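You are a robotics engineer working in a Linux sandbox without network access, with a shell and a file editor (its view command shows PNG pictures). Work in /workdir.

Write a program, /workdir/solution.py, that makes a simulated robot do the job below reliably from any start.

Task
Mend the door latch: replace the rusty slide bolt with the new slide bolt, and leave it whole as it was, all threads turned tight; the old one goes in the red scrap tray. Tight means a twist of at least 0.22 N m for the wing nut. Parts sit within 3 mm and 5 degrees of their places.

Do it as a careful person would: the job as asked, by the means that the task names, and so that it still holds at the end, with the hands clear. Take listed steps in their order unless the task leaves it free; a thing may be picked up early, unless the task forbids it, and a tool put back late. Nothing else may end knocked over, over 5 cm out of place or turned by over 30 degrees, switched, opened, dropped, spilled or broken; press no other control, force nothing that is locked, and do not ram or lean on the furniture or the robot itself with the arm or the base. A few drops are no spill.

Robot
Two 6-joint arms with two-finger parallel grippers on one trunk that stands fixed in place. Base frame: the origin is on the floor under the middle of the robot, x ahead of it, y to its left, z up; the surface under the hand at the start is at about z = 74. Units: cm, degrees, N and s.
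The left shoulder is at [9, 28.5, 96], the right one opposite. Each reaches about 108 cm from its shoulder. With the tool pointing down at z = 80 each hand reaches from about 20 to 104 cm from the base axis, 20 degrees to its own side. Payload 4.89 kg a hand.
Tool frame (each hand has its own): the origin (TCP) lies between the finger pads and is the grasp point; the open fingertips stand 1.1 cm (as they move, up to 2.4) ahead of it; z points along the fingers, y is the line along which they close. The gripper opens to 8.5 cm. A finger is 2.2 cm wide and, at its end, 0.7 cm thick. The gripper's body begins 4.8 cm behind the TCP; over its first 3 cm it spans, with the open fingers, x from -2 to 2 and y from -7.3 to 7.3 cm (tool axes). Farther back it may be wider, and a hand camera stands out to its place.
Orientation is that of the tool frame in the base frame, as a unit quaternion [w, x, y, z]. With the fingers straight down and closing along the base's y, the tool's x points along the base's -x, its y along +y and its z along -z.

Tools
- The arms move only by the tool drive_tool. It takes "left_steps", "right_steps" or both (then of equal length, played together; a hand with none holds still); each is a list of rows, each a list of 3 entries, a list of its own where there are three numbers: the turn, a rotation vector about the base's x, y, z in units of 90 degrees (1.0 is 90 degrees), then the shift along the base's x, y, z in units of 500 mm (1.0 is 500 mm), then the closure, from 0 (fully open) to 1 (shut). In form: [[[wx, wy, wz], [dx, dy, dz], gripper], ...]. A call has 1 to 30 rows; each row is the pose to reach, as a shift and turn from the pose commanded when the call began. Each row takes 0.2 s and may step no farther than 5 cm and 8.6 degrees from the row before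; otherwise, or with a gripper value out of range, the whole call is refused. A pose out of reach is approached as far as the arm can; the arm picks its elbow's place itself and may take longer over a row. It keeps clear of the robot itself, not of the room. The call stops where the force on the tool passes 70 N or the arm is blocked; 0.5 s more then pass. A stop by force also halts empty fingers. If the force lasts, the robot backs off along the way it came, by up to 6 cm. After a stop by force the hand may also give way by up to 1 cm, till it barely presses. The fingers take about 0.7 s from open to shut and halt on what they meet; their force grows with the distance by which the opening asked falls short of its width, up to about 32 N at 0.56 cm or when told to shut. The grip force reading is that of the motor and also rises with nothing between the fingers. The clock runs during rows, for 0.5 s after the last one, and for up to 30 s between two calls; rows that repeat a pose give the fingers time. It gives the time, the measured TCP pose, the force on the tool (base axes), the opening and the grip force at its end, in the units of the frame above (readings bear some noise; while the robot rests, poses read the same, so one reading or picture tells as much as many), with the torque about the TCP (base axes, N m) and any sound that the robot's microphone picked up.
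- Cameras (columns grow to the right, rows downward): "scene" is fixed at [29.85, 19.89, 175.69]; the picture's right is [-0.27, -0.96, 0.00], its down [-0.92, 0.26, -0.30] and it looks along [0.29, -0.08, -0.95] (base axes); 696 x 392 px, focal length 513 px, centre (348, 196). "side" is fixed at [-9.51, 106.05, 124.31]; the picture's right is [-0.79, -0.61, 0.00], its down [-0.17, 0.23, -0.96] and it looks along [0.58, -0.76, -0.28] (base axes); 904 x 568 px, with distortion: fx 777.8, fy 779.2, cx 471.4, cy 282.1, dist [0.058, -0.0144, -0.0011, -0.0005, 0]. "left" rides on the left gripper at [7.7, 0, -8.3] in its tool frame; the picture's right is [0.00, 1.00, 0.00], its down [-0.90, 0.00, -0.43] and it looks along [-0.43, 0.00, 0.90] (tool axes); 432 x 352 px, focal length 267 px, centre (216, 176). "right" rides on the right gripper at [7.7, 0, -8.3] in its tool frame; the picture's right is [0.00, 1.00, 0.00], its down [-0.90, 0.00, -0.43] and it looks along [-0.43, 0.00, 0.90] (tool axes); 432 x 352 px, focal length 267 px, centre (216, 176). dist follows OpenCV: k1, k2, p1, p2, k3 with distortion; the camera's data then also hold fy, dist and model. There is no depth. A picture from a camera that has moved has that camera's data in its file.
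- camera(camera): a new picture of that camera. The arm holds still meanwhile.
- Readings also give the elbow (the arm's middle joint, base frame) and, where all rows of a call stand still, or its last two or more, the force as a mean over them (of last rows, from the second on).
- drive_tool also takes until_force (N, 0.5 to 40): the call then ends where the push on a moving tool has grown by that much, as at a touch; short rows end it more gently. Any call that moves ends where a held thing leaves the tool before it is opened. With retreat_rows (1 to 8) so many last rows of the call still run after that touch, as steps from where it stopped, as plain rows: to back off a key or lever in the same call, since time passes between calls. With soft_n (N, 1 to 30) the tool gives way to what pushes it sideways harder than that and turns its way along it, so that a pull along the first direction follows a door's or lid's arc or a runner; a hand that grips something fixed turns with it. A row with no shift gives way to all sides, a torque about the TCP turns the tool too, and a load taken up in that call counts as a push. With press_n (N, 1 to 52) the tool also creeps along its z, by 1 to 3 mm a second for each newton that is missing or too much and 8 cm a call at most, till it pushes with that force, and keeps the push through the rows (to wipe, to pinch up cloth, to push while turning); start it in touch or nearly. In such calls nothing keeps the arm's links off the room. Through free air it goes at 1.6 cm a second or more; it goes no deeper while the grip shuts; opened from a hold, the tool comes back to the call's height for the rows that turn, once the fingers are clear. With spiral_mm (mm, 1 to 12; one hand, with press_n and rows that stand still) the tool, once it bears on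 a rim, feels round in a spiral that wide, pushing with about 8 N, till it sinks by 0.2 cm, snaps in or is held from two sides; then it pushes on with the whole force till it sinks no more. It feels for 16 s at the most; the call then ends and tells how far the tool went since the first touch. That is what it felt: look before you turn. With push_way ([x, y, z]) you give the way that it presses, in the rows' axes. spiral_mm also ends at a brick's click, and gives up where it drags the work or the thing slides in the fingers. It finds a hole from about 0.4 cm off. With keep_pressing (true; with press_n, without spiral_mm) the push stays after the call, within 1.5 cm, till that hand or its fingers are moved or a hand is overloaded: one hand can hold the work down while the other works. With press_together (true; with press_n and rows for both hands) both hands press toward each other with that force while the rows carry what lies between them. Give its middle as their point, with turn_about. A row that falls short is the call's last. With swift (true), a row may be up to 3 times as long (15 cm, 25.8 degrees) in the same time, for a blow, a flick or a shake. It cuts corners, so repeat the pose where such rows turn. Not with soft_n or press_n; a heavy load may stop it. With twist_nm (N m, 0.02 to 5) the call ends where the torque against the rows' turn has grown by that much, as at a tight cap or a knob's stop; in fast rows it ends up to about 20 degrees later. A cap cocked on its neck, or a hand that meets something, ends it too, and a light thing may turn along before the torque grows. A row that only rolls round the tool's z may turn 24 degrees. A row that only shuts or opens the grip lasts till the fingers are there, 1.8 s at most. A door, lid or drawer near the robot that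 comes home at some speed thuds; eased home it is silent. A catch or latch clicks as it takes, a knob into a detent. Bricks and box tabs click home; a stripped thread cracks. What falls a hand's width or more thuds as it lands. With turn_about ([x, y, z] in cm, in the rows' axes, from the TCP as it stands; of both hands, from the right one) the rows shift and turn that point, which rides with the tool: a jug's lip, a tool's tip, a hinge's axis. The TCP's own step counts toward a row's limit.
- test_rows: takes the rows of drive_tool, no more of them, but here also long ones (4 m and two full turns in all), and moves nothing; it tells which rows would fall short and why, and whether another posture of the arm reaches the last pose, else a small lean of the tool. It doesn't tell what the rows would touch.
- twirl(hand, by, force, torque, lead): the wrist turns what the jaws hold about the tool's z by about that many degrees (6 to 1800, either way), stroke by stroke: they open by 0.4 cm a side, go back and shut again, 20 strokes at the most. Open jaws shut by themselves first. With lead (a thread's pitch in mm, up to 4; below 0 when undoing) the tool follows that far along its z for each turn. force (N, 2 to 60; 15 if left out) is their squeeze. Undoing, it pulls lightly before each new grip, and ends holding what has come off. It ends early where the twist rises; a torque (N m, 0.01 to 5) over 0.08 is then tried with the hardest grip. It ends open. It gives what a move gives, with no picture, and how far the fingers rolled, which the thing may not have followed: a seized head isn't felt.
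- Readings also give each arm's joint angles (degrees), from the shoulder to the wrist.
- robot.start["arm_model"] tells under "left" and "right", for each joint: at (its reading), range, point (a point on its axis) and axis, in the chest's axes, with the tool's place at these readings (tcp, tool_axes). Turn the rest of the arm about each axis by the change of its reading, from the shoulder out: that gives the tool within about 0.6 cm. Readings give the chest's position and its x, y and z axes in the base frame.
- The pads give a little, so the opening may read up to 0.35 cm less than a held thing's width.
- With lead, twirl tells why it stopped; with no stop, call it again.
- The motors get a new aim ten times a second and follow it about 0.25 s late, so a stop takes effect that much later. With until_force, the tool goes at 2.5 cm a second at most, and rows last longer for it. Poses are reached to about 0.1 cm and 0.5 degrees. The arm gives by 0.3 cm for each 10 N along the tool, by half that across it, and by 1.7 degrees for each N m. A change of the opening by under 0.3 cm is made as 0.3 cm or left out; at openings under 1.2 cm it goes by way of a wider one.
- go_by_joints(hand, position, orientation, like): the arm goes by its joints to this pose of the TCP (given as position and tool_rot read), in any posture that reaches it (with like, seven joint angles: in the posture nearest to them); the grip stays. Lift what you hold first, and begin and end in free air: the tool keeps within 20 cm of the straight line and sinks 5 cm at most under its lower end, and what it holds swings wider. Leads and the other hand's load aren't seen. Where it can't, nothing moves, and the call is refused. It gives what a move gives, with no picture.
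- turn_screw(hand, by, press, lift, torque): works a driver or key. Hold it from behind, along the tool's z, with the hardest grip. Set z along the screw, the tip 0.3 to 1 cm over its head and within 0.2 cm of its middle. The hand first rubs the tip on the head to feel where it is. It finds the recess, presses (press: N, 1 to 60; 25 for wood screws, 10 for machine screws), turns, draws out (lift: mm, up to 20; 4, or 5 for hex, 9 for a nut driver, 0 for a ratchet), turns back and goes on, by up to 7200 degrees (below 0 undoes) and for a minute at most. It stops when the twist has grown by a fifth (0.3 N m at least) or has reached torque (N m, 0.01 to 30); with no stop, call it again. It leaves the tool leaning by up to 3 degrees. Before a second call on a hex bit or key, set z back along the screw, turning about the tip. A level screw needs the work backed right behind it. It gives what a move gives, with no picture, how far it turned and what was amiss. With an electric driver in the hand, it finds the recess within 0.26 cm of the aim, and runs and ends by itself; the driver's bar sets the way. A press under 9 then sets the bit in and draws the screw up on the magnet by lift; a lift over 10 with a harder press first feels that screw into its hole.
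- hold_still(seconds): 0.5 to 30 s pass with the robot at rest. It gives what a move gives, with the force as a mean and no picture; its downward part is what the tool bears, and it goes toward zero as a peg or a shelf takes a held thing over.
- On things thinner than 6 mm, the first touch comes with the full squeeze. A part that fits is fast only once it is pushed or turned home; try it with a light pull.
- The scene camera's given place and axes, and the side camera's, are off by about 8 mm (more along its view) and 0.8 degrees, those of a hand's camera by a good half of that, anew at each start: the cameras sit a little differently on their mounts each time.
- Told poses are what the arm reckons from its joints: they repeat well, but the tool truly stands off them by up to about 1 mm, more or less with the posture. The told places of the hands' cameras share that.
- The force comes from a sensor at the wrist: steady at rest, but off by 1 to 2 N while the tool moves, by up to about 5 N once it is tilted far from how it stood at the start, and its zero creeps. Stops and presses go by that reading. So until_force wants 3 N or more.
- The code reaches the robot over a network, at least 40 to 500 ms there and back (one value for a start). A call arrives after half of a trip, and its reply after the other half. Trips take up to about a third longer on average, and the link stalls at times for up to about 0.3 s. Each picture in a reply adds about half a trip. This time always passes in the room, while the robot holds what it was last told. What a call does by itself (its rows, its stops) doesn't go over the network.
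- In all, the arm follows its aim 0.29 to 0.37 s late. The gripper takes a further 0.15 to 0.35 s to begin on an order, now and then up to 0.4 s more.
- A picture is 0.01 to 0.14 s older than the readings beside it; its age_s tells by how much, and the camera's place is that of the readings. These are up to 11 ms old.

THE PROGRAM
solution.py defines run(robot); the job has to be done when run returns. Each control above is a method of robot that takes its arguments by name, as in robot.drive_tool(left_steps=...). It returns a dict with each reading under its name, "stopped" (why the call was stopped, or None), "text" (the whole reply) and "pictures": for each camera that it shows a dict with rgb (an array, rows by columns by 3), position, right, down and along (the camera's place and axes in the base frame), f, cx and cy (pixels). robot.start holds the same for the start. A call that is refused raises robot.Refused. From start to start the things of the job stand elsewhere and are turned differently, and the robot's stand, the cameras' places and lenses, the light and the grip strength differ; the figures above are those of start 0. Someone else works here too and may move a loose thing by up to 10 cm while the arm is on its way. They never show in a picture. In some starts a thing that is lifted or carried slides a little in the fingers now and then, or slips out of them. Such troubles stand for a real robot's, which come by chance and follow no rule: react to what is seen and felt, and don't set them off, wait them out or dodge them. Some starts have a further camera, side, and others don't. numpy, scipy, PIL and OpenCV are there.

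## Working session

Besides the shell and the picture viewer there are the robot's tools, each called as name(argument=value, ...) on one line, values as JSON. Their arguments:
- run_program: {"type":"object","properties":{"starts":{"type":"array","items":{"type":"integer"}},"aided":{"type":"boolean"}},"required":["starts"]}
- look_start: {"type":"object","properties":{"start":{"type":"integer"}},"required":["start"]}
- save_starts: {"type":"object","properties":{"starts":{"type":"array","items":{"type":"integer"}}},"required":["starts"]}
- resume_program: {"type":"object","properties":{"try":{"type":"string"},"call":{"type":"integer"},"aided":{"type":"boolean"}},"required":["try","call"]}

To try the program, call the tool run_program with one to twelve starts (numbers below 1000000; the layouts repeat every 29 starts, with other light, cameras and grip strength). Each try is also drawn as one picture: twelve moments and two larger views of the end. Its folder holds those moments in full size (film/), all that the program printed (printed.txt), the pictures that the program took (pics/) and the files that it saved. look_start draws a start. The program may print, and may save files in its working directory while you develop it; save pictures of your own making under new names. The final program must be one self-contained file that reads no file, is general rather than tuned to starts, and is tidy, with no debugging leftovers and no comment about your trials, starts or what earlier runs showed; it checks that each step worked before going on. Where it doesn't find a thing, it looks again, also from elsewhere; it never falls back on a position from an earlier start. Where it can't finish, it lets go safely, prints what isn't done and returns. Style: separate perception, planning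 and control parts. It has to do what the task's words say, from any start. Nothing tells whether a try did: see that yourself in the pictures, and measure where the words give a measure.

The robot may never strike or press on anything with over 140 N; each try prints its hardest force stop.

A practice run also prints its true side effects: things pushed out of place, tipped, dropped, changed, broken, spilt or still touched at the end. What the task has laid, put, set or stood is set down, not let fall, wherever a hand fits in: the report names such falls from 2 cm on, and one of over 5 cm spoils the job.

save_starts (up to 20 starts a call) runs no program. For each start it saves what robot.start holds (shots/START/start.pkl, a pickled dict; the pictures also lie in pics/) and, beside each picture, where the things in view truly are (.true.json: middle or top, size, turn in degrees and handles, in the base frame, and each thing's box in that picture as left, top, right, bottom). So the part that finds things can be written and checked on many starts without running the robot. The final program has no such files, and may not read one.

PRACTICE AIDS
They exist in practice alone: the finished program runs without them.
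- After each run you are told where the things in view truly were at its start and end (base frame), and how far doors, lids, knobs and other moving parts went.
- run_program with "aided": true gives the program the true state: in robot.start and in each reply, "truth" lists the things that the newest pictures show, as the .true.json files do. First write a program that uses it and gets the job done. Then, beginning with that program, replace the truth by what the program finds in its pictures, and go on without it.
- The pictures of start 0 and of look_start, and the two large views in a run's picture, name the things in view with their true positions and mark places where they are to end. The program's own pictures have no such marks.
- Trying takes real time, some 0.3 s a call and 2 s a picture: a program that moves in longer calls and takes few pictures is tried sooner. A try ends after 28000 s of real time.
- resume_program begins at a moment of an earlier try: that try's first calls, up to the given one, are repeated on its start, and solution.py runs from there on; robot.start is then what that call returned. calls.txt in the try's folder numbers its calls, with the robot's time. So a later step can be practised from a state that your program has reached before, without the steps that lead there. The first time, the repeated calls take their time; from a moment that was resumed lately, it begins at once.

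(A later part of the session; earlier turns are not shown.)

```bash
            try:
                self.use_arm_for(place)
                if place.anchor is self.kit.tray:
                    self.finder.locate(place.anchor)
                self.finder.locate(thing)
                if place.holds():
                    return
                if attempt < ATTEMPTS:
                    self.use_arm_for(place)
                    self.transfer(place)
            except Setback as setback:
                print(f"{thing.name}: {setback}")
            self.let_go()
        raise Failure(f"the {thing.name} did not get to its place")

    def use_arm_for(self, place):
        y = place.anchor.pose[1, 3]
        if place.thing is self.kit.new_bolt or place.thing is self.kit.old_bolt:
            y = (y + place.thing.middle[1]) / 2
        self.hands.use_for(y)

    def plan(self, place, grasps, picking=True):
        """The best grasp and offset for a transfer that the arm can reach, or None."""
        for grasp, offset, hands in itertools.islice(transfers(place, grasps, picking), 25):
            if all(self.hands.arm.reaches(raised(hand, HOVER)) for hand in hands):
                return grasp, offset
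        return None

    def transfer(self, place):
        """One go at it.  A thing that can't go straight there is first laid on the table."""
        thing = place.thing
        way = None if place.exact and tilt_of(thing.pose) > 5 else self.plan(place, thing.grasps)
        if way is None:
            place = self.spot(thing)
            way = self.plan(place, thing.grasps)
        if way is None:
            raise Setback("there is no way to grip it")
        grasp, offset = way
        self.pick(thing, grasp)
        shunned = []
        while not self.put(place, grasp, offset):
            if isinstance(place, Spot):
                shunned.append(offset[:3, 3])
            place = self.spot(thing, shunned)
            way = self.plan(place, [grasp], picking=False)
            if way is None or len(shunned) > 2:
                raise Setback("there is no room to set it down")
            offset = way[1]

    def pick(self, thing, grasp):
        """Grip a thing, and unscrew it if it is a nut on a stud."""
        arm, others = self.hands.arm, self.kit.besides(thing)
        self.hands.travel(thing.pose @ grasp.hand @ pose(z=HOVER), grasp.opening)
        play = (0.3, 0.3, 1e-4, 1e-4, 1e-4, 3)
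        score, seen = best_fit([arm.look()], thing, [thing.pose], others, play, (5, 3, 2))
        if score < LIKELY - 0.1 or distance(seen, thing.pose) > 0.5:
            raise Setback("it is no longer where it was")
        thing.pose = seen

        stud = next((stud for stud in self.studs if stud.thing is thing and stud.carries()), None)
        hand = thing.pose @ grasp.hand
        if stud:
            stud.tight, wrench = False, Wrench(arm, stud, thing.pose[2, 3] - TABLE)
            hand = wrench.hand_at(yaw_of(hand))
        arm.move(hand @ pose(z=HOVER - 1))
        if arm.feel(hand, 5, 0.4):
            grasp.drawback += 10
            raise Setback("the fingers met something on their way down")
        arm.set_opening(SHUT)
        if not arm.holds(grasp.width):
            grasp.drawback += 10
            raise Setback("the fingers missed it")

        if stud:
            wrench.undo()
            self.held = inverse(grasp.hand)
        else:
            aside = transform(inverse(arm.hand) @ thing.pose, grasp.pinch)[1]
            centred = nudged(thing.pose, -aside * arm.hand[:3, 1])
            score, seen = best_fit([arm.look()], thing, [centred], others, play, (5, 3, 2))
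            self.held = inverse(arm.hand) @ (seen if score > LIKELY else centred)
        thing.pose = arm.hand @ self.held

    def expect_in_hand(self, thing, grasp):
        thing.pose = self.hands.arm.hand @ self.held
        if not self.hands.arm.holds(grasp.width):
            self.held = None
            raise Setback("it slipped out of the fingers")

    def carry(self, thing, grasp, goal):
        """Lift the held thing and take it to just above a pose."""
        arm = self.hands.arm
        path = carrying_path(self.kit, thing, self.held, grasp.width, arm.aim,
                             goal @ inverse(self.held))
        try:
            if arm.feel(path[0], 14, 0.5):
                raise Setback("it is stuck")
            arm.move(*path)
        finally:
            self.expect_in_hand(thing, grasp)

    def put(self, place, grasp, offset):
        """Carry the held thing to a place and lower it in.  Tells whether it got there."""
        arm, thing = self.hands.arm, place.thing
        self.carry(thing, grasp, place.anchor.pose @ offset)
        for shift in place.shifts:
            view = arm.look()
            score, seen = pose_in_hand(view, thing, thing.pose, arm.hand)
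            if score > LIKELY:
                thing.pose, self.held = seen, inverse(arm.hand) @ seen
            elif place.exact:
                return False
            self.finder.check_latch([view])
            if colour_share([view], place.anchor, place.anchor.pose) < 0.5 and isinstance(place, Scrap):
                return False

            goal = nudged(place.anchor.pose @ offset, shift)
            hand = goal @ inverse(self.held)
            try:
                arm.move(raised(hand, arm.aim[2, 3] - hand[2, 3]))
                touched = arm.feel(raised(hand, -0.8), 3, 0.2)
            finally:
                self.expect_in_hand(thing, grasp)
            if touched and thing.pose[2, 3] < goal[2, 3] + place.gap and self.fasten(place):
                self.held = None
                return True
            arm.move(raised(arm.aim, 0.9))
            self.expect_in_hand(thing, grasp)
        return False

    def fasten(self, place):
        """Screw a nut on and tighten it; other things need nothing.  Tells whether it stays."""
        if isinstance(place, Stud):
            wrench = Wrench(self.hands.arm, place, THREAD_START - THREAD_PITCH / 2)
            if not wrench.start(self.held):
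                return False
            self.held, place.thing.pose = None, place.pose
            place.tight = wrench.do_up()
            place.thing.pose = wrench.hand_at(yaw_of(self.hands.arm.aim) - 90) @ pose(z=-NUT_GRIP)
        return True

    def let_go(self):
        """Set down whatever is held, open the fingers and draw them back."""
        arm = self.hands.arm
        if arm is None or arm.opening == WIDE:
            return
        if self.held is not None:
            arm.feel(raised(arm.aim, -10), 3, 0.3)
            self.held = None
        if arm.opening == SHUT:
            arm.set_opening(max(arm.width + 1.5, 2.5))
        arm.drive((spread([arm.aim, arm.aim @ pose(z=HOVER)], 1.5), arm.opening))


def run(robot):
    job = Job(robot)
    steps = job.steps()
    try:
        while steps:
            steps[0][1]()
            steps.pop(0)
        print("The latch is mended.")
    except (Failure, Setback, robot.Refused) as trouble:
        print(f"Stopped: {trouble}.  Not done: {'; '.join(name for name, _ in steps)}.")
    try:
        job.let_go()
        job.hands.park()
    except (Setback, robot.Refused) as trouble:
        print(f"The hand could not be parked: {trouble}.")
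E
cat src/*.py > /tmp/all.py; python -m pyflakes /tmp/all.py 2>&1 | head; python /tmp/all.py; awk 'length>100' /tmp/all.py; wc -l /tmp/all.py
```

```text
python3.13: No module named pyflakes
            if colour_share([view], place.anchor, place.anchor.pose) < 0.5 and isinstance(place, Scrap):
1513 /tmp/all.py
```

```bash
cd /workdir; ls; wc -l src/*.py; cat src/00_head.py src/10_geometry.py src/20_models.py
```

```text
dev
pics
runs
shots
solution.py
src
start0
v
   12 src/00_head.py
  189 src/10_geometry.py
  179 src/20_models.py
  354 src/30_perception.py
  182 src/40_planning.py
  104 src/50_control.py
  493 src/60_job.py
 1513 total
"""Mend the door latch: swap the rusty slide bolt for the new one.

Parts of this file: geometry, models, perception, planning, control, the job.
Units are cm, degrees, N and N m; poses are 4 x 4 matrices in the base frame.
"""
import functools
import itertools

import cv2
import numpy as np
from scipy.spatial.transform import Rotation


# ---------------------------------------------------------------------------
# Geometry
# ---------------------------------------------------------------------------

def pose(x=0.0, y=0.0, z=0.0, yaw=0.0, pitch=0.0, roll=0.0):
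    """A pose that is turned about z, then its own y, then its own x."""
    result = np.eye(4)
    result[:3, :3] = Rotation.from_euler("ZYX", [yaw, pitch, roll], degrees=True).as_matrix()
    result[:3, 3] = x, y, z
    return result


def inverse(frame):
    result = np.eye(4)
    result[:3, :3] = frame[:3, :3].T
    result[:3, 3] = -frame[:3, :3].T @ frame[:3, 3]
    return result


def transform(frame, points):
    return np.asarray(points, float) @ frame[:3, :3].T + frame[:3, 3]


def nudged(frame, shift=(0, 0, 0), turn=(0, 0, 0)):
    """The frame, shifted and turned (rotation vector, radians) along the base's axes."""
    result = frame.copy()
    result[:3, :3] = Rotation.from_rotvec(turn).as_matrix() @ frame[:3, :3]
    result[:3, 3] += shift
    return result


def raised(frame, height):
    return nudged(frame, (0, 0, height))


def yaw_of(frame):
    """The turn about the vertical that is left when the frame's tilt is taken out."""
    return np.degrees(np.arctan2(frame[1, 0] - frame[0, 1], frame[0, 0] + frame[1, 1]))


def tilt_of(frame):
    return np.degrees(np.arccos(np.clip(frame[2, 2], -1, 1)))


def levelled(frame, z):
    return pose(frame[0, 3], frame[1, 3], z, yaw_of(frame))


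def wrapped(angle, period=360.0):
    return (angle + period / 2) % period - period / 2


def distance(a, b):
    return np.linalg.norm(a[:3, 3] - b[:3, 3])


def angle_between(a, b):
    return np.degrees(Rotation.from_matrix(a[:3, :3].T @ b[:3, :3]).magnitude())


def between(a, b, share):
    """A pose on the way from a to b.  The yaw never passes through 180 degrees."""
    def parts(frame):
        yaw = yaw_of(frame)
        tilt = Rotation.from_matrix((pose(yaw=-yaw) @ frame)[:3, :3]).as_rotvec()
        return np.array([*frame[:3, 3], yaw, *tilt])

    mixed = (1 - share) * parts(a) + share * parts(b)
    return pose(*mixed[:4]) @ nudged(np.eye(4), turn=mixed[4:])


def spread(corners, stride, turn=8.0):
    """Poses from the first corner (left out) to the last, at most a stride and a turn apart."""
    poses = []
    for a, b in zip(corners, corners[1:]):
        angle = abs(yaw_of(b) - yaw_of(a))
        angle += angle_between(pose(yaw=-yaw_of(a)) @ a, pose(yaw=-yaw_of(b)) @ b)
        count = int(np.ceil(max(distance(a, b) / stride, angle / turn) - 1e-6))
        poses += [between(a, b, (k + 1) / count) for k in range(count)]
    return poses or [corners[-1]]


def rectangle(x0, x1, y0, y1):
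    return np.array([(x0, y0), (x1, y0), (x1, y1), (x0, y1)], float)


def circle(x, y, radius, corners=16):
    """A polygon whose sides touch the circle at their middles."""
    angles = (np.arange(corners) + 0.5) * 2 * np.pi / corners
    return np.c_[np.cos(angles), np.sin(angles)] * radius / np.cos(np.pi / corners) + (x, y)


def ring(outline, level, axis=2):
    """A flat outline, set at a level along one axis."""
    return np.insert(np.asarray(outline, float), axis, level, axis=1)


class Solid:
    """A convex body between two rings of corners.

    Its edges are rows of (start, end, normal of one face, normal of the other face).
    """

    def __init__(self, first, second):
        self.rings = first, second
        self.corners = np.vstack([first, second])
        middle = self.corners.mean(0)
        count = len(first)

        def plane(a, b, c):
            normal = np.cross(b - a, c - a)
            normal *= np.sign(normal @ (a - middle)) / np.linalg.norm(normal)
            return np.append(normal, normal @ a)

        caps = [plane(r[0], r[count // 3], r[2 * count // 3]) for r in (first, second)]
        sides = [plane(first[i - 1], first[i], second[i]) for i in range(count)]
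        self.planes = np.array(caps + sides)
        self.edges = []
        for i, side in enumerate(sides):
            self.edges += [(first[i - 1], first[i], caps[0][:3], side[:3]),
                           (second[i - 1], second[i], caps[1][:3], side[:3]),
                           (first[i], second[i], side[:3], sides[(i + 1) % count][:3])]


def prism(outline, low, high, axis=2):
    return Solid(ring(outline, low, axis), ring(outline, high, axis))


def box(x0, x1, y0, y1, z0, z1):
    return prism(rectangle(x0, x1, y0, y1), z0, z1)


def mark(outline, level, axis=2, facing=1):
    """The edges of a hole or a patch of colour on a flat face."""
    corners, normal = ring(outline, level, axis), np.eye(3)[axis] * facing
    return [(corners[i - 1], corners[i], normal, normal) for i in range(len(corners))]


class Shape:
    """A rigid thing made of convex solids, with points spread along its edges."""

    def __init__(self, solids, marks=(), spacing=0.4):
        self.solids = solids
        self.corners = np.vstack([solid.corners for solid in solids])
        self.middle = (self.corners.min(0) + self.corners.max(0)) / 2
        self.radius = np.linalg.norm(self.corners - self.middle, axis=1).max()
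        self.planes = np.vstack([solid.planes for solid in solids])
        self.first_planes = np.cumsum([0] + [len(solid.planes) for solid in solids[:-1]])
        rows = []
        for start, end, one, other in [e for solid in solids for e in solid.edges] + list(marks):
            length = np.linalg.norm(end - start)
            count = max(1, round(length / spacing))
            rounded = 0.75 < one @ other < 0.9999
            for share in (np.arange(count) + 0.5) / count:
                rows.append([*(start + share * (end - start)), *(end - start) / length,
                             *one, *other, rounded, min(1, length / count / spacing)])
        rows = np.array(rows)
        self.points, self.tangents = rows[:, 0:3], rows[:, 3:6]
        self.one, self.other = rows[:, 6:9], rows[:, 9:12]
        self.rounded, self.weights = rows[:, 12] > 0, rows[:, 13]

    def surface(self):
        """Points all over the shape's edges and the end faces of its solids."""
        patches = [self.points, self.corners]
        for corners in (corners for solid in self.solids for corners in solid.rings):
            middle = corners.mean(0)
            for a, b in zip(corners, np.roll(corners, 1, axis=0)):
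                rim = np.linspace(a, b, int(np.linalg.norm(b - a) / 0.4) + 2)
                count = int(np.linalg.norm(a - middle) / 0.4) + 2
                patches.append(np.linspace(rim, np.tile(middle, (len(rim), 1)), count))
        return np.vstack([patch.reshape(-1, 3) for patch in patches])

    def facing(self, eye):
        """Which edge points show from the eye; a rounded side shows only as an outline."""
        sight = eye - self.points
        one, other = (sight * self.one).sum(1) > 0, (sight * self.other).sum(1) > 0
        return np.where(self.rounded, one ^ other, one | other)

    def hides(self, eye, points, margin=-0.02):
        """Which points lie behind or in this shape, grown by the margin."""
        room = self.planes[:, 3] + margin - self.planes[:, :3] @ eye
        pace = (points - eye) @ self.planes[:, :3].T
        reached = room / np.where(np.abs(pace) < 1e-9, 1e-9, pace)
        enters = np.maximum.reduceat(np.where(pace <= -1e-9, reached, 0), self.first_planes, 1)
        leaves = np.minimum.reduceat(np.where(pace > -1e-9, reached, 1), self.first_planes, 1)
        return (enters < np.minimum(leaves, 1)).any(1)


# ---------------------------------------------------------------------------
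# Models: what the things and the gripper look like
#
# Each thing's origin is in the middle of its underside.  As assembled, x runs
# from stud to stud and y along the bolt, from its nose to its tab.
# ---------------------------------------------------------------------------

TABLE = 74.0
STUD_OFFSET = 4.4
STUD_TOP = 5.03
BOLT_SEAT = 2.6
COVER_SEAT = 3.42
NUT_SEAT = 3.72
THREAD_START = 4.5
THREAD_PITCH = 0.125
CYLINDER_Y = -3.8
LUG_Y = 1.25
BOLT_Y = 0.75
TRAY_FLOOR = 0.4


def board_parts():
    solids = [box(-8.98, 8.98, -14.28, 14.28, 0, 1.84), box(-8.49, 8.49, -13.99, 13.99, 1.84, 2.3),
              box(-6.2, 6.2, -6.2, 6.2, 2.3, BOLT_SEAT)]
    marks = []
    for side in (-1, 1):
        solids += [box(side * 6.84, side * 8.06, -13.99, 13.99, 2.3, 2.75),
                   box(side * 1.7, side * 2.39, -5.48, 5.48, BOLT_SEAT, 3.37),
                   box(side * 1.94, side * 3.96, -12.74, -9.84, 2.3, 4.6),
                   prism(circle(side * STUD_OFFSET, 0, 0.86, 12), BOLT_SEAT, COVER_SEAT),
                   prism(circle(side * STUD_OFFSET, 0, 0.33, 10), COVER_SEAT, STUD_TOP)]
        for end in (-1, 1):
            marks += mark(circle(side * 5.8, end * 13.12, 0.36, 8), 2.32)
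    return solids, marks


def cover_parts(z=0.0):
    face, top = z + 0.3, z + 2.72
    solids = [box(-6.01, 6.01, -6.01, 6.01, z, face),
              prism(circle(0, CYLINDER_Y, 1.58, 20), face, top)]
    marks = mark(circle(0, CYLINDER_Y, 1.2), top) + mark(rectangle(-0.35, 0.35, -1.07, 5.05), face)
    for side in (-1, 1):
        marks += mark(circle(side * STUD_OFFSET, 0, 0.49, 10), face)
    return solids, marks


def shut_latch_shape():
    (board, screws), (cover, holes) = board_parts(), cover_parts(COVER_SEAT)
    return Shape(board + cover, screws + holes, spacing=0.6)


def bolt_shape():
    half_bar = [(1.0, -9.73), (1.58, -8.58), (1.58, 9.73)]
    half_lug = [(1.48, 0.64), (1.48, 3.08), (1.36, 3.54), (1.02, 3.88), (0.56, 4.0)]
    bar = half_bar + [(-x, y) for x, y in half_bar[::-1]]
    lug = np.array(half_lug + [(-y, z) for y, z in half_lug[::-1]]) + (LUG_Y, 0)
    solids = [prism(bar, 0, 0.64), box(-1.58, 1.58, 9.08, 9.73, 0.64, 3.45),
              prism(lug, -0.2, 0.2, 0)]
    hole = circle(LUG_Y, 2.72, 0.56, 8)
    return Shape(solids, mark(hole, 0.2, 0, 1) + mark(hole, -0.2, 0, -1))


def nut_shape():
    wing = np.array([(0.6, 0.17), (1.1, 0.17), (2.04, 1.2), (2.02, 1.75), (1.86, 2.12),
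                     (1.21, 2.08), (0.63, 1.07)])
    solids = [prism(circle(0, 0, 0.835), 0, 1.07)]
    solids += [prism(wing * (side, 1), -0.16, 0.16, 0) for side in (-1, 1)]
    bore = circle(0, 0, 0.4, 10)
    return Shape(solids, mark(bore, 1.07) + mark(bore, 0, 2, -1), spacing=0.25)


def tray_shape():
    solids = [box(-12.85, 12.85, -7.35, 7.35, 0, TRAY_FLOOR)]
    for side in (-1, 1):
        solids += [box(-12.85, 12.85, side * 7.0, side * 7.35, TRAY_FLOOR, 3),
                   box(side * 12.5, side * 12.85, -7.0, 7.0, TRAY_FLOOR, 3)]
    return Shape(solids, spacing=1.0)


@functools.lru_cache(maxsize=None)
def gripper_shape(opening, camera=False):
    """The gripper in the hand's frame: z up along the fingers, y the way they close."""
    tip = -np.interp(opening, [1.7, 3.0, 4.2, 6.5, 8.5], [2.36, 2.30, 2.16, 1.75, 1.05])
    inner = opening / 2
    solids = [box(-2.0, 2.0, -4.5, 4.5, 4.8, 9.0)]
    for side in (-1, 1):
        link = np.array([(inner + 0.1, tip + 3.9), (inner + 0.9, tip + 2.7),
                         (inner + 2.2, tip + 3.7), (inner + 4.0, tip + 6.3), (inner + 4.0, 7.5),
                         (inner + 0.1, 7.5)])
        solids += [box(-1.1, 1.1, side * inner, side * (inner + 0.75), tip, tip + 3.9),
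                   prism(link * (side, 1), -1.4, 1.4, 0)]
    if camera:
        solids.append(box(-10.5, -2.0, -2.5, 2.5, 7.0, 12.0))
    return Shape(solids, spacing=0.6)


class Grasp:
    """A way to hold a thing: the hand's pose in the thing's frame, and the fingers' opening."""

    def __init__(self, pinch, yaw, lean, width, opening, drawback=0.0):
        self.pinch = np.array(pinch, float)
        depth = 1.2 + 1.1 * np.tan(np.radians(abs(lean)))
        self.hand = pose(*pinch, yaw, lean) @ pose(z=depth)
        self.width, self.opening = width, opening
        self.drawback = drawback + abs(lean)


def bolt_grasps():
    return [Grasp((0, LUG_Y, 2.9), yaw, lean, 0.4, 2.5)
            for yaw in (90, -90) for lean in (0, -10, 10, -20, 20, -30, 30)]


def cover_grasps():
    return [Grasp((0, CYLINDER_Y, 1.7), yaw, lean, 3.2, 4.6, 20 * abs(np.sin(np.radians(yaw))))
            for yaw in range(0, 360, 30) for lean in (0, -15, 15, -30, 30)]


def nut_grasps():
    return [Grasp((0, 0, 1.52), yaw, lean, 1.67, 3.2)
            for yaw in (90, -90) for lean in (0, -20, 20)]


def patch(xs, ys, z):
    return np.array([(x, y, z) for x in xs for y in ys], float)


def both_ways(*angles):
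    return [0, *angles, *(-angle for angle in angles)]


class Thing:
    """A thing of the job, and where it is.

    `leans` are the pitches and rolls in which it may lie after a fall, and
    `period` is the turn after which it looks the same.
    """

    def __init__(self, name, shape, colour, coloured_points, grasps=(), leans=(), period=360):
        self.name, self.shape = name, shape
        self.colour, self.coloured_points = colour, coloured_points
        self.grasps, self.leans, self.period = grasps, list(leans), period
        self.pose = None

    @property
    def middle(self):
        return transform(self.pose, self.shape.middle)


def bolt(name, colour):
    return Thing(name, bolt_shape(), colour, patch((-0.9, 0.9), (-8, -6, -4, -2, 4.5, 6.5), 0.64),
                 bolt_grasps(), itertools.product(both_ways(15, 30, 55, 90), both_ways(7, 14, 21)))


def wing_nut():
    brass = np.vstack([patch((-0.6, 0.6), (0,), 1.07), patch((0,), (-1.4, 1.4), 1.4)])
    return Thing("wing nut", nut_shape(), "brass", brass, nut_grasps(),
                 itertools.product(both_ways(30, 60, 90, 120, 160), both_ways(25, 50)), 180)


class Kit:
    """All things of the job."""

    def __init__(self):
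        paint = patch((-6, -4.5, 4.5, 6), (-8, 7.5, 10, 12.5), 2.3)
        self.shut_latch = Thing("latch", shut_latch_shape(), "yellow", paint)
        self.board = Thing("latch", Shape(*board_parts(), spacing=0.6), "yellow", paint)
        self.cover = Thing("cover", Shape(*cover_parts()), "brass",
                           ring(circle(0, CYLINDER_Y, 0.8, 8), 2.72), cover_grasps(),
                           itertools.product(both_ways(12, 24, 36), repeat=2))
        self.old_bolt, self.new_bolt = bolt("rusty bolt", "rust"), bolt("new bolt", "grey")
        self.nuts = [wing_nut(), wing_nut()]
        self.tray = Thing("scrap tray", tray_shape(), "red",
                          patch((-11, -4, 4, 11), (-5.5, 5.5), TRAY_FLOOR), period=180)

    def besides(self, thing=None):
        """The other things whose places are known."""
        things = [self.board, self.cover, self.old_bolt, self.new_bolt, self.tray, *self.nuts]
        return [other for other in things if other is not thing and other.pose is not None]
```

```bash
cd /workdir; cat src/30_perception.py
```

```text
# ---------------------------------------------------------------------------
# Perception: from pictures to poses
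# ---------------------------------------------------------------------------

DIRECTIONS = 12

# Hue range (degrees) and saturation range of each colour, after white balance.
COLOURS = {"yellow": (43, 62, 0.4, 1), "brass": (26, 44, 0.4, 1), "rust": (3, 24, 0.3, 0.75),
           "red": (-15, 8, 0.4, 1), "grey": (-180, 180, 0, 0.25)}

# How far a fit may move a thing along (cm) and about (degrees) its own x, y and z.
FREE = (2, 2, 2, 20, 20, 20)
FLAT = (2, 2, 1e-4, 1e-4, 1e-4, 20)
SLIGHT = (0.2, 0.2, 1e-4, 1e-4, 1e-4, 0.5)
MOUNT_PLAY = (0.5, 0.5, 0.7, 0.7, 0.7, 0.7)


# Shares of a thing's edges: from which a pose is believed, and from which no other is tried.
LIKELY = 0.42
SURE = 0.68


class Mount:
    """How a camera truly sits, relative to the place that the robot tells."""

    def __init__(self):
        self.error = np.eye(4)


class View:
    """One picture, with the camera's place and the picture's edges and colours."""

    def __init__(self, picture, mount=None, hand=None, opening=None):
        self.rgb = np.asarray(picture["rgb"])[..., :3].astype(np.float32)
        self.mount = mount or Mount()
        self.focal, self.centre = picture["f"], np.array([picture["cx"], picture["cy"]]) - 0.5
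        self.told = pose(*picture["position"])
        axes = np.column_stack([picture["right"], picture["down"], picture["along"]])
        self.told[:3, :3] = Rotation.from_matrix(axes).as_matrix()

        smooth = cv2.GaussianBlur(np.log(self.rgb + 30), (0, 0), 0.5)
        gx, gy = cv2.Scharr(smooth, -1, 1, 0) / 32, cv2.Scharr(smooth, -1, 0, 1) / 32
        products = np.dstack([(gx * gx).mean(2), (gx * gy).mean(2), (gy * gy).mean(2)])
        self.tensor = cv2.GaussianBlur(products, (0, 0), 0.6)
        self.noise = max(np.sqrt(np.median(products[..., 0] + products[..., 2])), 0.003)

        self.free = np.zeros(self.rgb.shape[:2], np.uint8)
        self.free[3:-3, 3:-3] = 1
        if hand is not None:
            for solid in gripper_shape(round(opening, 1)).solids:
                cv2.fillConvexPoly(self.free, self.outline(transform(hand, solid.corners)), 0)
            self.free = cv2.erode(self.free, np.ones((5, 5), np.uint8))

    @property
    def frame(self):
        return self.told @ self.mount.error

    def project(self, points):
        local = transform(inverse(self.frame), points)
        return local[..., :2] / np.maximum(local[..., 2:], 0.1) * self.focal + self.centre

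    def outline(self, points):
        return cv2.convexHull(np.rint(self.project(points)).astype(np.int32))

    def cells(self, pixels):
        """Row and column indices; pixels beyond the picture fall on its masked border."""
        height, width = self.free.shape
        index = np.rint(np.clip(pixels, 0, (width - 1, height - 1))).astype(int)
        return index[..., 1], index[..., 0]

    def tinted(self, colour):
        """A map that is 1 where the picture has that colour."""
        rgb = cv2.GaussianBlur(self.rgb, (0, 0), 0.8) + 1
        brightest = rgb.max(2)
        neutral = (rgb.min(2) > 0.75 * brightest) & (brightest > 60) & (brightest < 240)
        if neutral.sum() > 500:
            rgb /= np.median(rgb[neutral] / brightest[neutral][:, None], axis=0)
        hue, saturation, _ = cv2.split(cv2.cvtColor(rgb, cv2.COLOR_RGB2HSV))
        hue = wrapped(hue)
        low, high, pale, full = COLOURS[colour]
        inside = (hue >= low) & (hue <= high) & (saturation >= pale) & (saturation <= full)
        return inside.astype(np.uint8) * self.free

    def quality(self, strength):
        return strength ** 2 / (strength ** 2 + (3 * self.noise) ** 2)

    def seen_edges(self, thing, place, others):
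        """Edge points of a thing at that place that show: points, pixels, normals, weights."""
        shape, eye = thing.shape, self.frame[:3, 3]
        index = np.flatnonzero(shape.facing(transform(inverse(place), eye)))
        points = transform(place, shape.points[index])
        shown = self.free[self.cells(self.project(points))] > 0
        middle = transform(place, shape.middle)
        blockers = [(shape, place)] + [
            (other.shape, other.pose) for other in others
            if np.linalg.norm(other.middle - middle) < other.shape.radius + shape.radius + 4]
        for blocker, at in blockers:
            local = inverse(at)
            shown[shown] = ~blocker.hides(transform(local, eye), transform(local, points[shown]))
        index, points = index[shown], points[shown]
        pixels = self.project(points)
        along = self.project(points + 0.01 * shape.tangents[index] @ place[:3, :3].T) - pixels
        length = np.linalg.norm(along, axis=1) + 1e-9
        scale = 0.01 * self.focal / np.linalg.norm(points - eye, axis=1)
        weights = shape.weights[index] * np.minimum(length / scale, 1)
        return points, pixels, along[:, ::-1] * (1, -1) / length[:, None], weights

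    def nearest_edges(self, pixels, normals, reach):
        """For each pixel: the offset of the likeliest edge along its normal, and its quality."""
        if not len(pixels):
            return np.zeros(0), np.zeros(0)
        steps = np.arange(-reach - 0.5, reach + 0.51, 0.5)
        spots = (pixels[:, None] + steps[:, None] * normals[:, None]).astype(np.float32)
        xx, xy, yy = cv2.split(cv2.remap(self.tensor, spots, None, cv2.INTER_CUBIC))
        nx, ny = normals[:, :1], normals[:, 1:]
        energy = np.maximum(xx * nx * nx + 2 * xy * nx * ny + yy * ny * ny, 0)
        across = np.sqrt(energy)
        strength = np.maximum(across - np.sqrt(np.maximum(xx + yy - energy, 0)), 0)[:, 1:-1]
        before, at, after = across[:, :-2], across[:, 1:-1], across[:, 2:]
        quality = self.quality(strength) * ((at >= before) & (at > after))
        merit = quality * strength ** 0.3 * np.exp(-0.5 * (steps[1:-1] / (0.6 * reach)) ** 2)
        best = np.arange(len(pixels)), merit.argmax(1)
        bend = np.minimum(before[best] - 2 * at[best] + after[best], -1e-9)
        fine = np.clip(0.25 * (before[best] - after[best]) / bend, -0.25, 0.25)
        return steps[1:-1][best[1]] + fine, quality[best]

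    def direction_maps(self, spread, others):
        """Edge evidence for each direction in the picture, without the edges of known things."""
        xx, xy, yy = cv2.split(self.tensor)
        strength = np.sqrt(np.hypot(xx - yy, 2 * xy))
        strength = np.maximum(strength - cv2.GaussianBlur(strength, (0, 0), 4), 0)
        quality = self.quality(1.5 * strength) * self.free
        normal = np.degrees(np.arctan2(2 * xy, xx - yy)) / 2
        explained = np.zeros((DIRECTIONS, *quality.shape), np.uint8)
        for other in others:
            rest = [thing for thing in others if thing is not other]
            _, pixels, normals, _ = self.seen_edges(other, other.pose, rest)
            for pixel, (nx, ny) in zip(pixels, normals):
                ends = np.rint([pixel - (-5 * ny, 5 * nx), pixel + (-5 * ny, 5 * nx)]).astype(int)
                for turn in (-1, 0, 1):
                    layer = explained[(direction_of(-ny, nx) + turn) % DIRECTIONS]
                    cv2.line(layer, *map(tuple, ends.tolist()), 1, 4)
        kernel = cv2.getStructuringElement(cv2.MORPH_ELLIPSE, (2 * spread + 1,) * 2)
        maps = []
        for k in range(DIRECTIONS):
            off = wrapped(normal + 90 - k * 180 / DIRECTIONS, 180)
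            evidence = quality * np.exp(-(off / 20) ** 2) * (1 - 0.8 * explained[k])
            maps.append(cv2.dilate(evidence.astype(np.float32), kernel))
        return np.maximum(maps - 0.7 * np.mean(maps, axis=0), 0)


def direction_of(dx, dy):
    return np.rint(np.arctan2(dy, dx) * DIRECTIONS / np.pi).astype(int) % DIRECTIONS


def twist_pose(twist):
    return nudged(np.eye(4), twist[:3], twist[3:])


def fit(views, thing, start, others=(), play=FREE, reaches=(8, 5, 3, 2, 2), mount=None):
    """Move a thing from a rough pose till its edges lie on those in the views.

    With a mount, that is corrected as well.  Returns the thing's pose.
    """
    spreads = np.array([play, MOUNT_PLAY if mount else (1e-6,) * 6], float)
    spreads[:, 3:] = np.radians(spreads[:, 3:])
    prior = 1 / spreads.ravel() ** 2
    pivot = pose(*thing.shape.middle)
    place, state = start, np.zeros(12)
    if mount:
        state[6:] = *mount.error[:3, 3], *Rotation.from_matrix(mount.error[:3, :3]).as_rotvec()
    for reach in reaches:
        rows, offsets, weights = [], [], []
        for view in views:
            points, pixels, normals, weight = view.seen_edges(thing, place, others)
            offset, quality = view.nearest_edges(pixels, normals, reach)
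            local = transform(inverse(view.frame), points)
            depth = local[:, 2:]
            slope = np.c_[normals, -(normals * local[:, :2] / depth).sum(1)] * view.focal / depth
            to_thing = inverse(place @ pivot)
            own_slope = slope @ (to_thing @ view.frame)[:3, :3].T
            rows.append(np.c_[own_slope, np.cross(transform(to_thing, points), own_slope),
                              -slope, -np.cross(local, slope)])
            offsets.append(offset)
            weights.append(weight * quality)
        rows, offsets, weights = np.vstack(rows), np.hstack(offsets), np.hstack(weights)
        step = np.zeros(12)
        for _ in range(5):
            trust = 0.25 * weights / (1 + ((offsets - rows @ step) / max(0.7, reach / 3)) ** 2)
            step = np.linalg.solve(rows.T @ (rows * trust[:, None]) + np.diag(prior),
                                   rows.T @ (trust * offsets) - prior * state)
        state += step
        place = place @ pivot @ twist_pose(step[:6]) @ inverse(pivot)
        if mount:
            mount.error = twist_pose(state[6:])
    return place


def support(views, thing, place, others=()):
    """The share of a thing's edges that the views show where that pose puts them."""
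    found = expected = 0.0
    for view in views:
        _, pixels, normals, weights = view.seen_edges(thing, place, others)
        offsets, quality = view.nearest_edges(pixels, normals, 2)
        found += weights @ (quality * np.exp(-(offsets / 1.6) ** 2))
        expected += max(weights.sum(), 0.12 * thing.shape.weights.sum())
    return found / expected


def colour_share(views, thing, place):
    """The share of a thing's coloured points that have their colour in the views."""
    hits = shown = 0
    for view in views:
        cells = view.cells(view.project(transform(place, thing.coloured_points)))
        hits += view.tinted(thing.colour)[cells].sum()
        shown += view.free[cells].sum()
    return hits / max(shown, 1)


def evidence_volume(views, thing, others, grid, levels):
    """Edge evidence for each level heading, and colour evidence last, at each level and cell."""
    cell = grid[1, 0, 0] - grid[0, 0, 0]
    total = np.zeros((DIRECTIONS + 1, len(levels), *grid.shape[:2]), np.float32)
    count = np.zeros(total.shape[1:], np.float32)
    for view in views:
        middle = grid + (0, 0, np.mean(levels))
        range_ = view.frame[2, 3] - np.mean(levels)
        maps = view.direction_maps(max(1, round(0.7 * cell * view.focal / range_)), others)
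        tint = cv2.blur(view.tinted(thing.colour).astype(np.float32), (3, 3))
        pixels, directions = view.project(middle), []
        for angle in np.arange(DIRECTIONS) * np.pi / DIRECTIONS:
            along = view.project(middle + (0.1 * np.cos(angle), 0.1 * np.sin(angle), 0)) - pixels
            directions.append(direction_of(along[..., 0], along[..., 1]))
        for k, level in enumerate(levels):
            rows, columns = view.cells(view.project(grid + (0, 0, level)))
            free = view.free[rows, columns]
            total[:-1, k] += maps[np.array(directions), rows, columns] * free
            total[-1, k] += tint[rows, columns]
            count[k] += free
    return np.rint(total * 100 / np.maximum(count, 1)).astype(np.uint16)


def search(views, thing, others, centre, radius, turns, heights, cell, keep=8):
    """Rough poses of a thing near a place, best first.

    Each of the turns is tried with the thing's lowest point at each of the
    heights (a range: lowest, highest), all over a square round the centre.
    """
    shape, rise = thing.shape, 0.5
    half, rim = int(radius / cell), int(shape.radius / cell) + 2
    axis = np.arange(-half - rim, half + rim + 1) * cell
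    grid = np.stack(np.meshgrid(axis + centre[0], axis + centre[1], [0.0], indexing="ij"), -1)
    turned = [transform(turn, shape.corners - shape.middle)[:, 2] for turn in turns]
    layers = int((heights[1] - heights[0]) / rise) + 1
    levels = heights[0] + rise * np.arange(layers + int(max(map(np.ptp, turned)) / rise) + 1)
    volume = evidence_volume(views, thing, others, grid[:, :, 0], levels)

    above = np.array([0.0, 0.0, 200.0])
    index = np.flatnonzero(shape.facing(above) & (np.abs(shape.tangents[:, 2]) < 0.5)
                           & ~shape.hides(above, shape.points))
    index = index[np.searchsorted(np.cumsum(shape.weights[index]),
                                  np.linspace(0, shape.weights[index].sum(), 72, False))]
    tinted = np.resize(thing.coloured_points, (24, 3))
    points = np.vstack([shape.points[index], tinted]) - shape.middle

    size, found = 2 * half + 1, []
    for turn, corner_heights in zip(turns, turned):
        offsets = transform(turn, points) - (0, 0, corner_heights.min())
        tangents = transform(turn, shape.tangents[index])
        channels = [*direction_of(tangents[:, 0], tangents[:, 1]), *[DIRECTIONS] * len(tinted)]
        cells = np.rint(offsets / (cell, cell, rise)).astype(int) + (rim, rim, 0)
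        score = np.zeros((layers, size, size), np.uint16)
        for channel, (i, j, k) in zip(channels, cells.tolist()):
            score += volume[channel, k:k + layers, i:i + size, j:j + size]
        k, i, j = np.unravel_index(score.argmax(), score.shape)
        middle = *grid[i + rim, j + rim, 0, :2], levels[k] - corner_heights.min()
        found.append((score.max(), pose(*middle) @ turn @ pose(*-shape.middle)))

    best = []
    for _, place in sorted(found, key=lambda entry: -int(entry[0])):
        if all(distance(place, other) > 1 or angle_between(place, other) > 12 for other in best):
            best.append(place)
            if len(best) == keep:
                break
    return best



def turns_of(thing, leans=((0, 0),)):
    step = 5 if thing.shape.radius > 5 else 15
    return [pose(yaw=yaw, pitch=pitch, roll=roll)
            for pitch, roll in leans for yaw in range(0, thing.period, step)]


def best_fit(views, thing, starts, others, play, reaches=(8, 5, 3, 2, 2)):
    """The support and the pose of the best fit from any start, leaving out known things."""
    best = 0.0, None
    for start in starts:
        place = fit(views, thing, start, others, play, reaches)
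        middle = transform(place, thing.shape.middle)
        if all(other.shape.radius != thing.shape.radius or np.linalg.norm(other.middle - middle) > 1
               for other in others):
            best = max(best, (support(views, thing, place, others), place), key=lambda b: b[0])
    return best


def recognise(views, thing, others, centre, expected=None):
    """A thing's pose from views of the ground round a centre, or None.

    It is sought where it is expected, then upright nearby, then as after a fall.
    """
    cell = 0.2 if thing.shape.radius < 5 else 0.35

    def candidates():
        yield [] if expected is None else [expected]
        yield search(views, thing, others, centre, 12, turns_of(thing), (TABLE, TABLE + 6), cell)
        if thing.leans:
            yield search(views, thing, others, centre, 9, turns_of(thing, thing.leans),
                         (TABLE, TABLE + 4), 1.5 * cell, keep=12)

    score, place = 0.0, None
    for starts in candidates():
        score, place = max((score, place), best_fit(views, thing, starts, others, FREE),
                           key=lambda b: b[0])
        if score > SURE:
            break
    if score < LIKELY:
        return None
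    levels = TABLE + np.array([0, TRAY_FLOOR, BOLT_SEAT, COVER_SEAT, NUT_SEAT])
    level = levels[np.abs(levels - place[2, 3]).argmin()]
    if tilt_of(place) < 8 and abs(level - place[2, 3]) < 0.25:
        flat = fit(views, thing, levelled(place, level), others, FLAT, (3, 2, 2))
        if support(views, thing, flat, others) > score - 0.05:
            return flat
    return place


def pose_in_hand(view, thing, expected, hand):
    """The support and the pose of a held thing, which may have slid or turned in the fingers."""
    to_thing = np.abs(expected[:3, :3].T @ hand[:3, :3])
    pivot = hand @ pose(z=-1.2)

    def attempt(shifts, turns, slides, pitches, yaws):
        starts = [raised(pivot @ pose(yaw=yaw, pitch=pitch) @ inverse(pivot) @ expected, -slide)
                  for slide in slides for pitch in pitches for yaw in yaws]
        play = *(to_thing @ shifts), *(to_thing @ turns)
        return best_fit([view], thing, starts, (), play, (7, 4, 3, 2, 2))

    slid = attempt((0.05, 0.1, 0.6), (1e-4, 1e-4, 5), (0, 0.4, 0.8), [0], both_ways(3))
    turned = attempt((0.1, 0.1, 0.6), (2, 10, 5), [0], [0], [0])
    if max(slid[0], turned[0]) < 0.5:
        turned = attempt((0.3, 0.1, 1), (2, 10, 10), (0, 0.5, 1.2), both_ways(10), both_ways(8, 20))
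    return turned if turned[0] > slid[0] + 0.08 else slid
```

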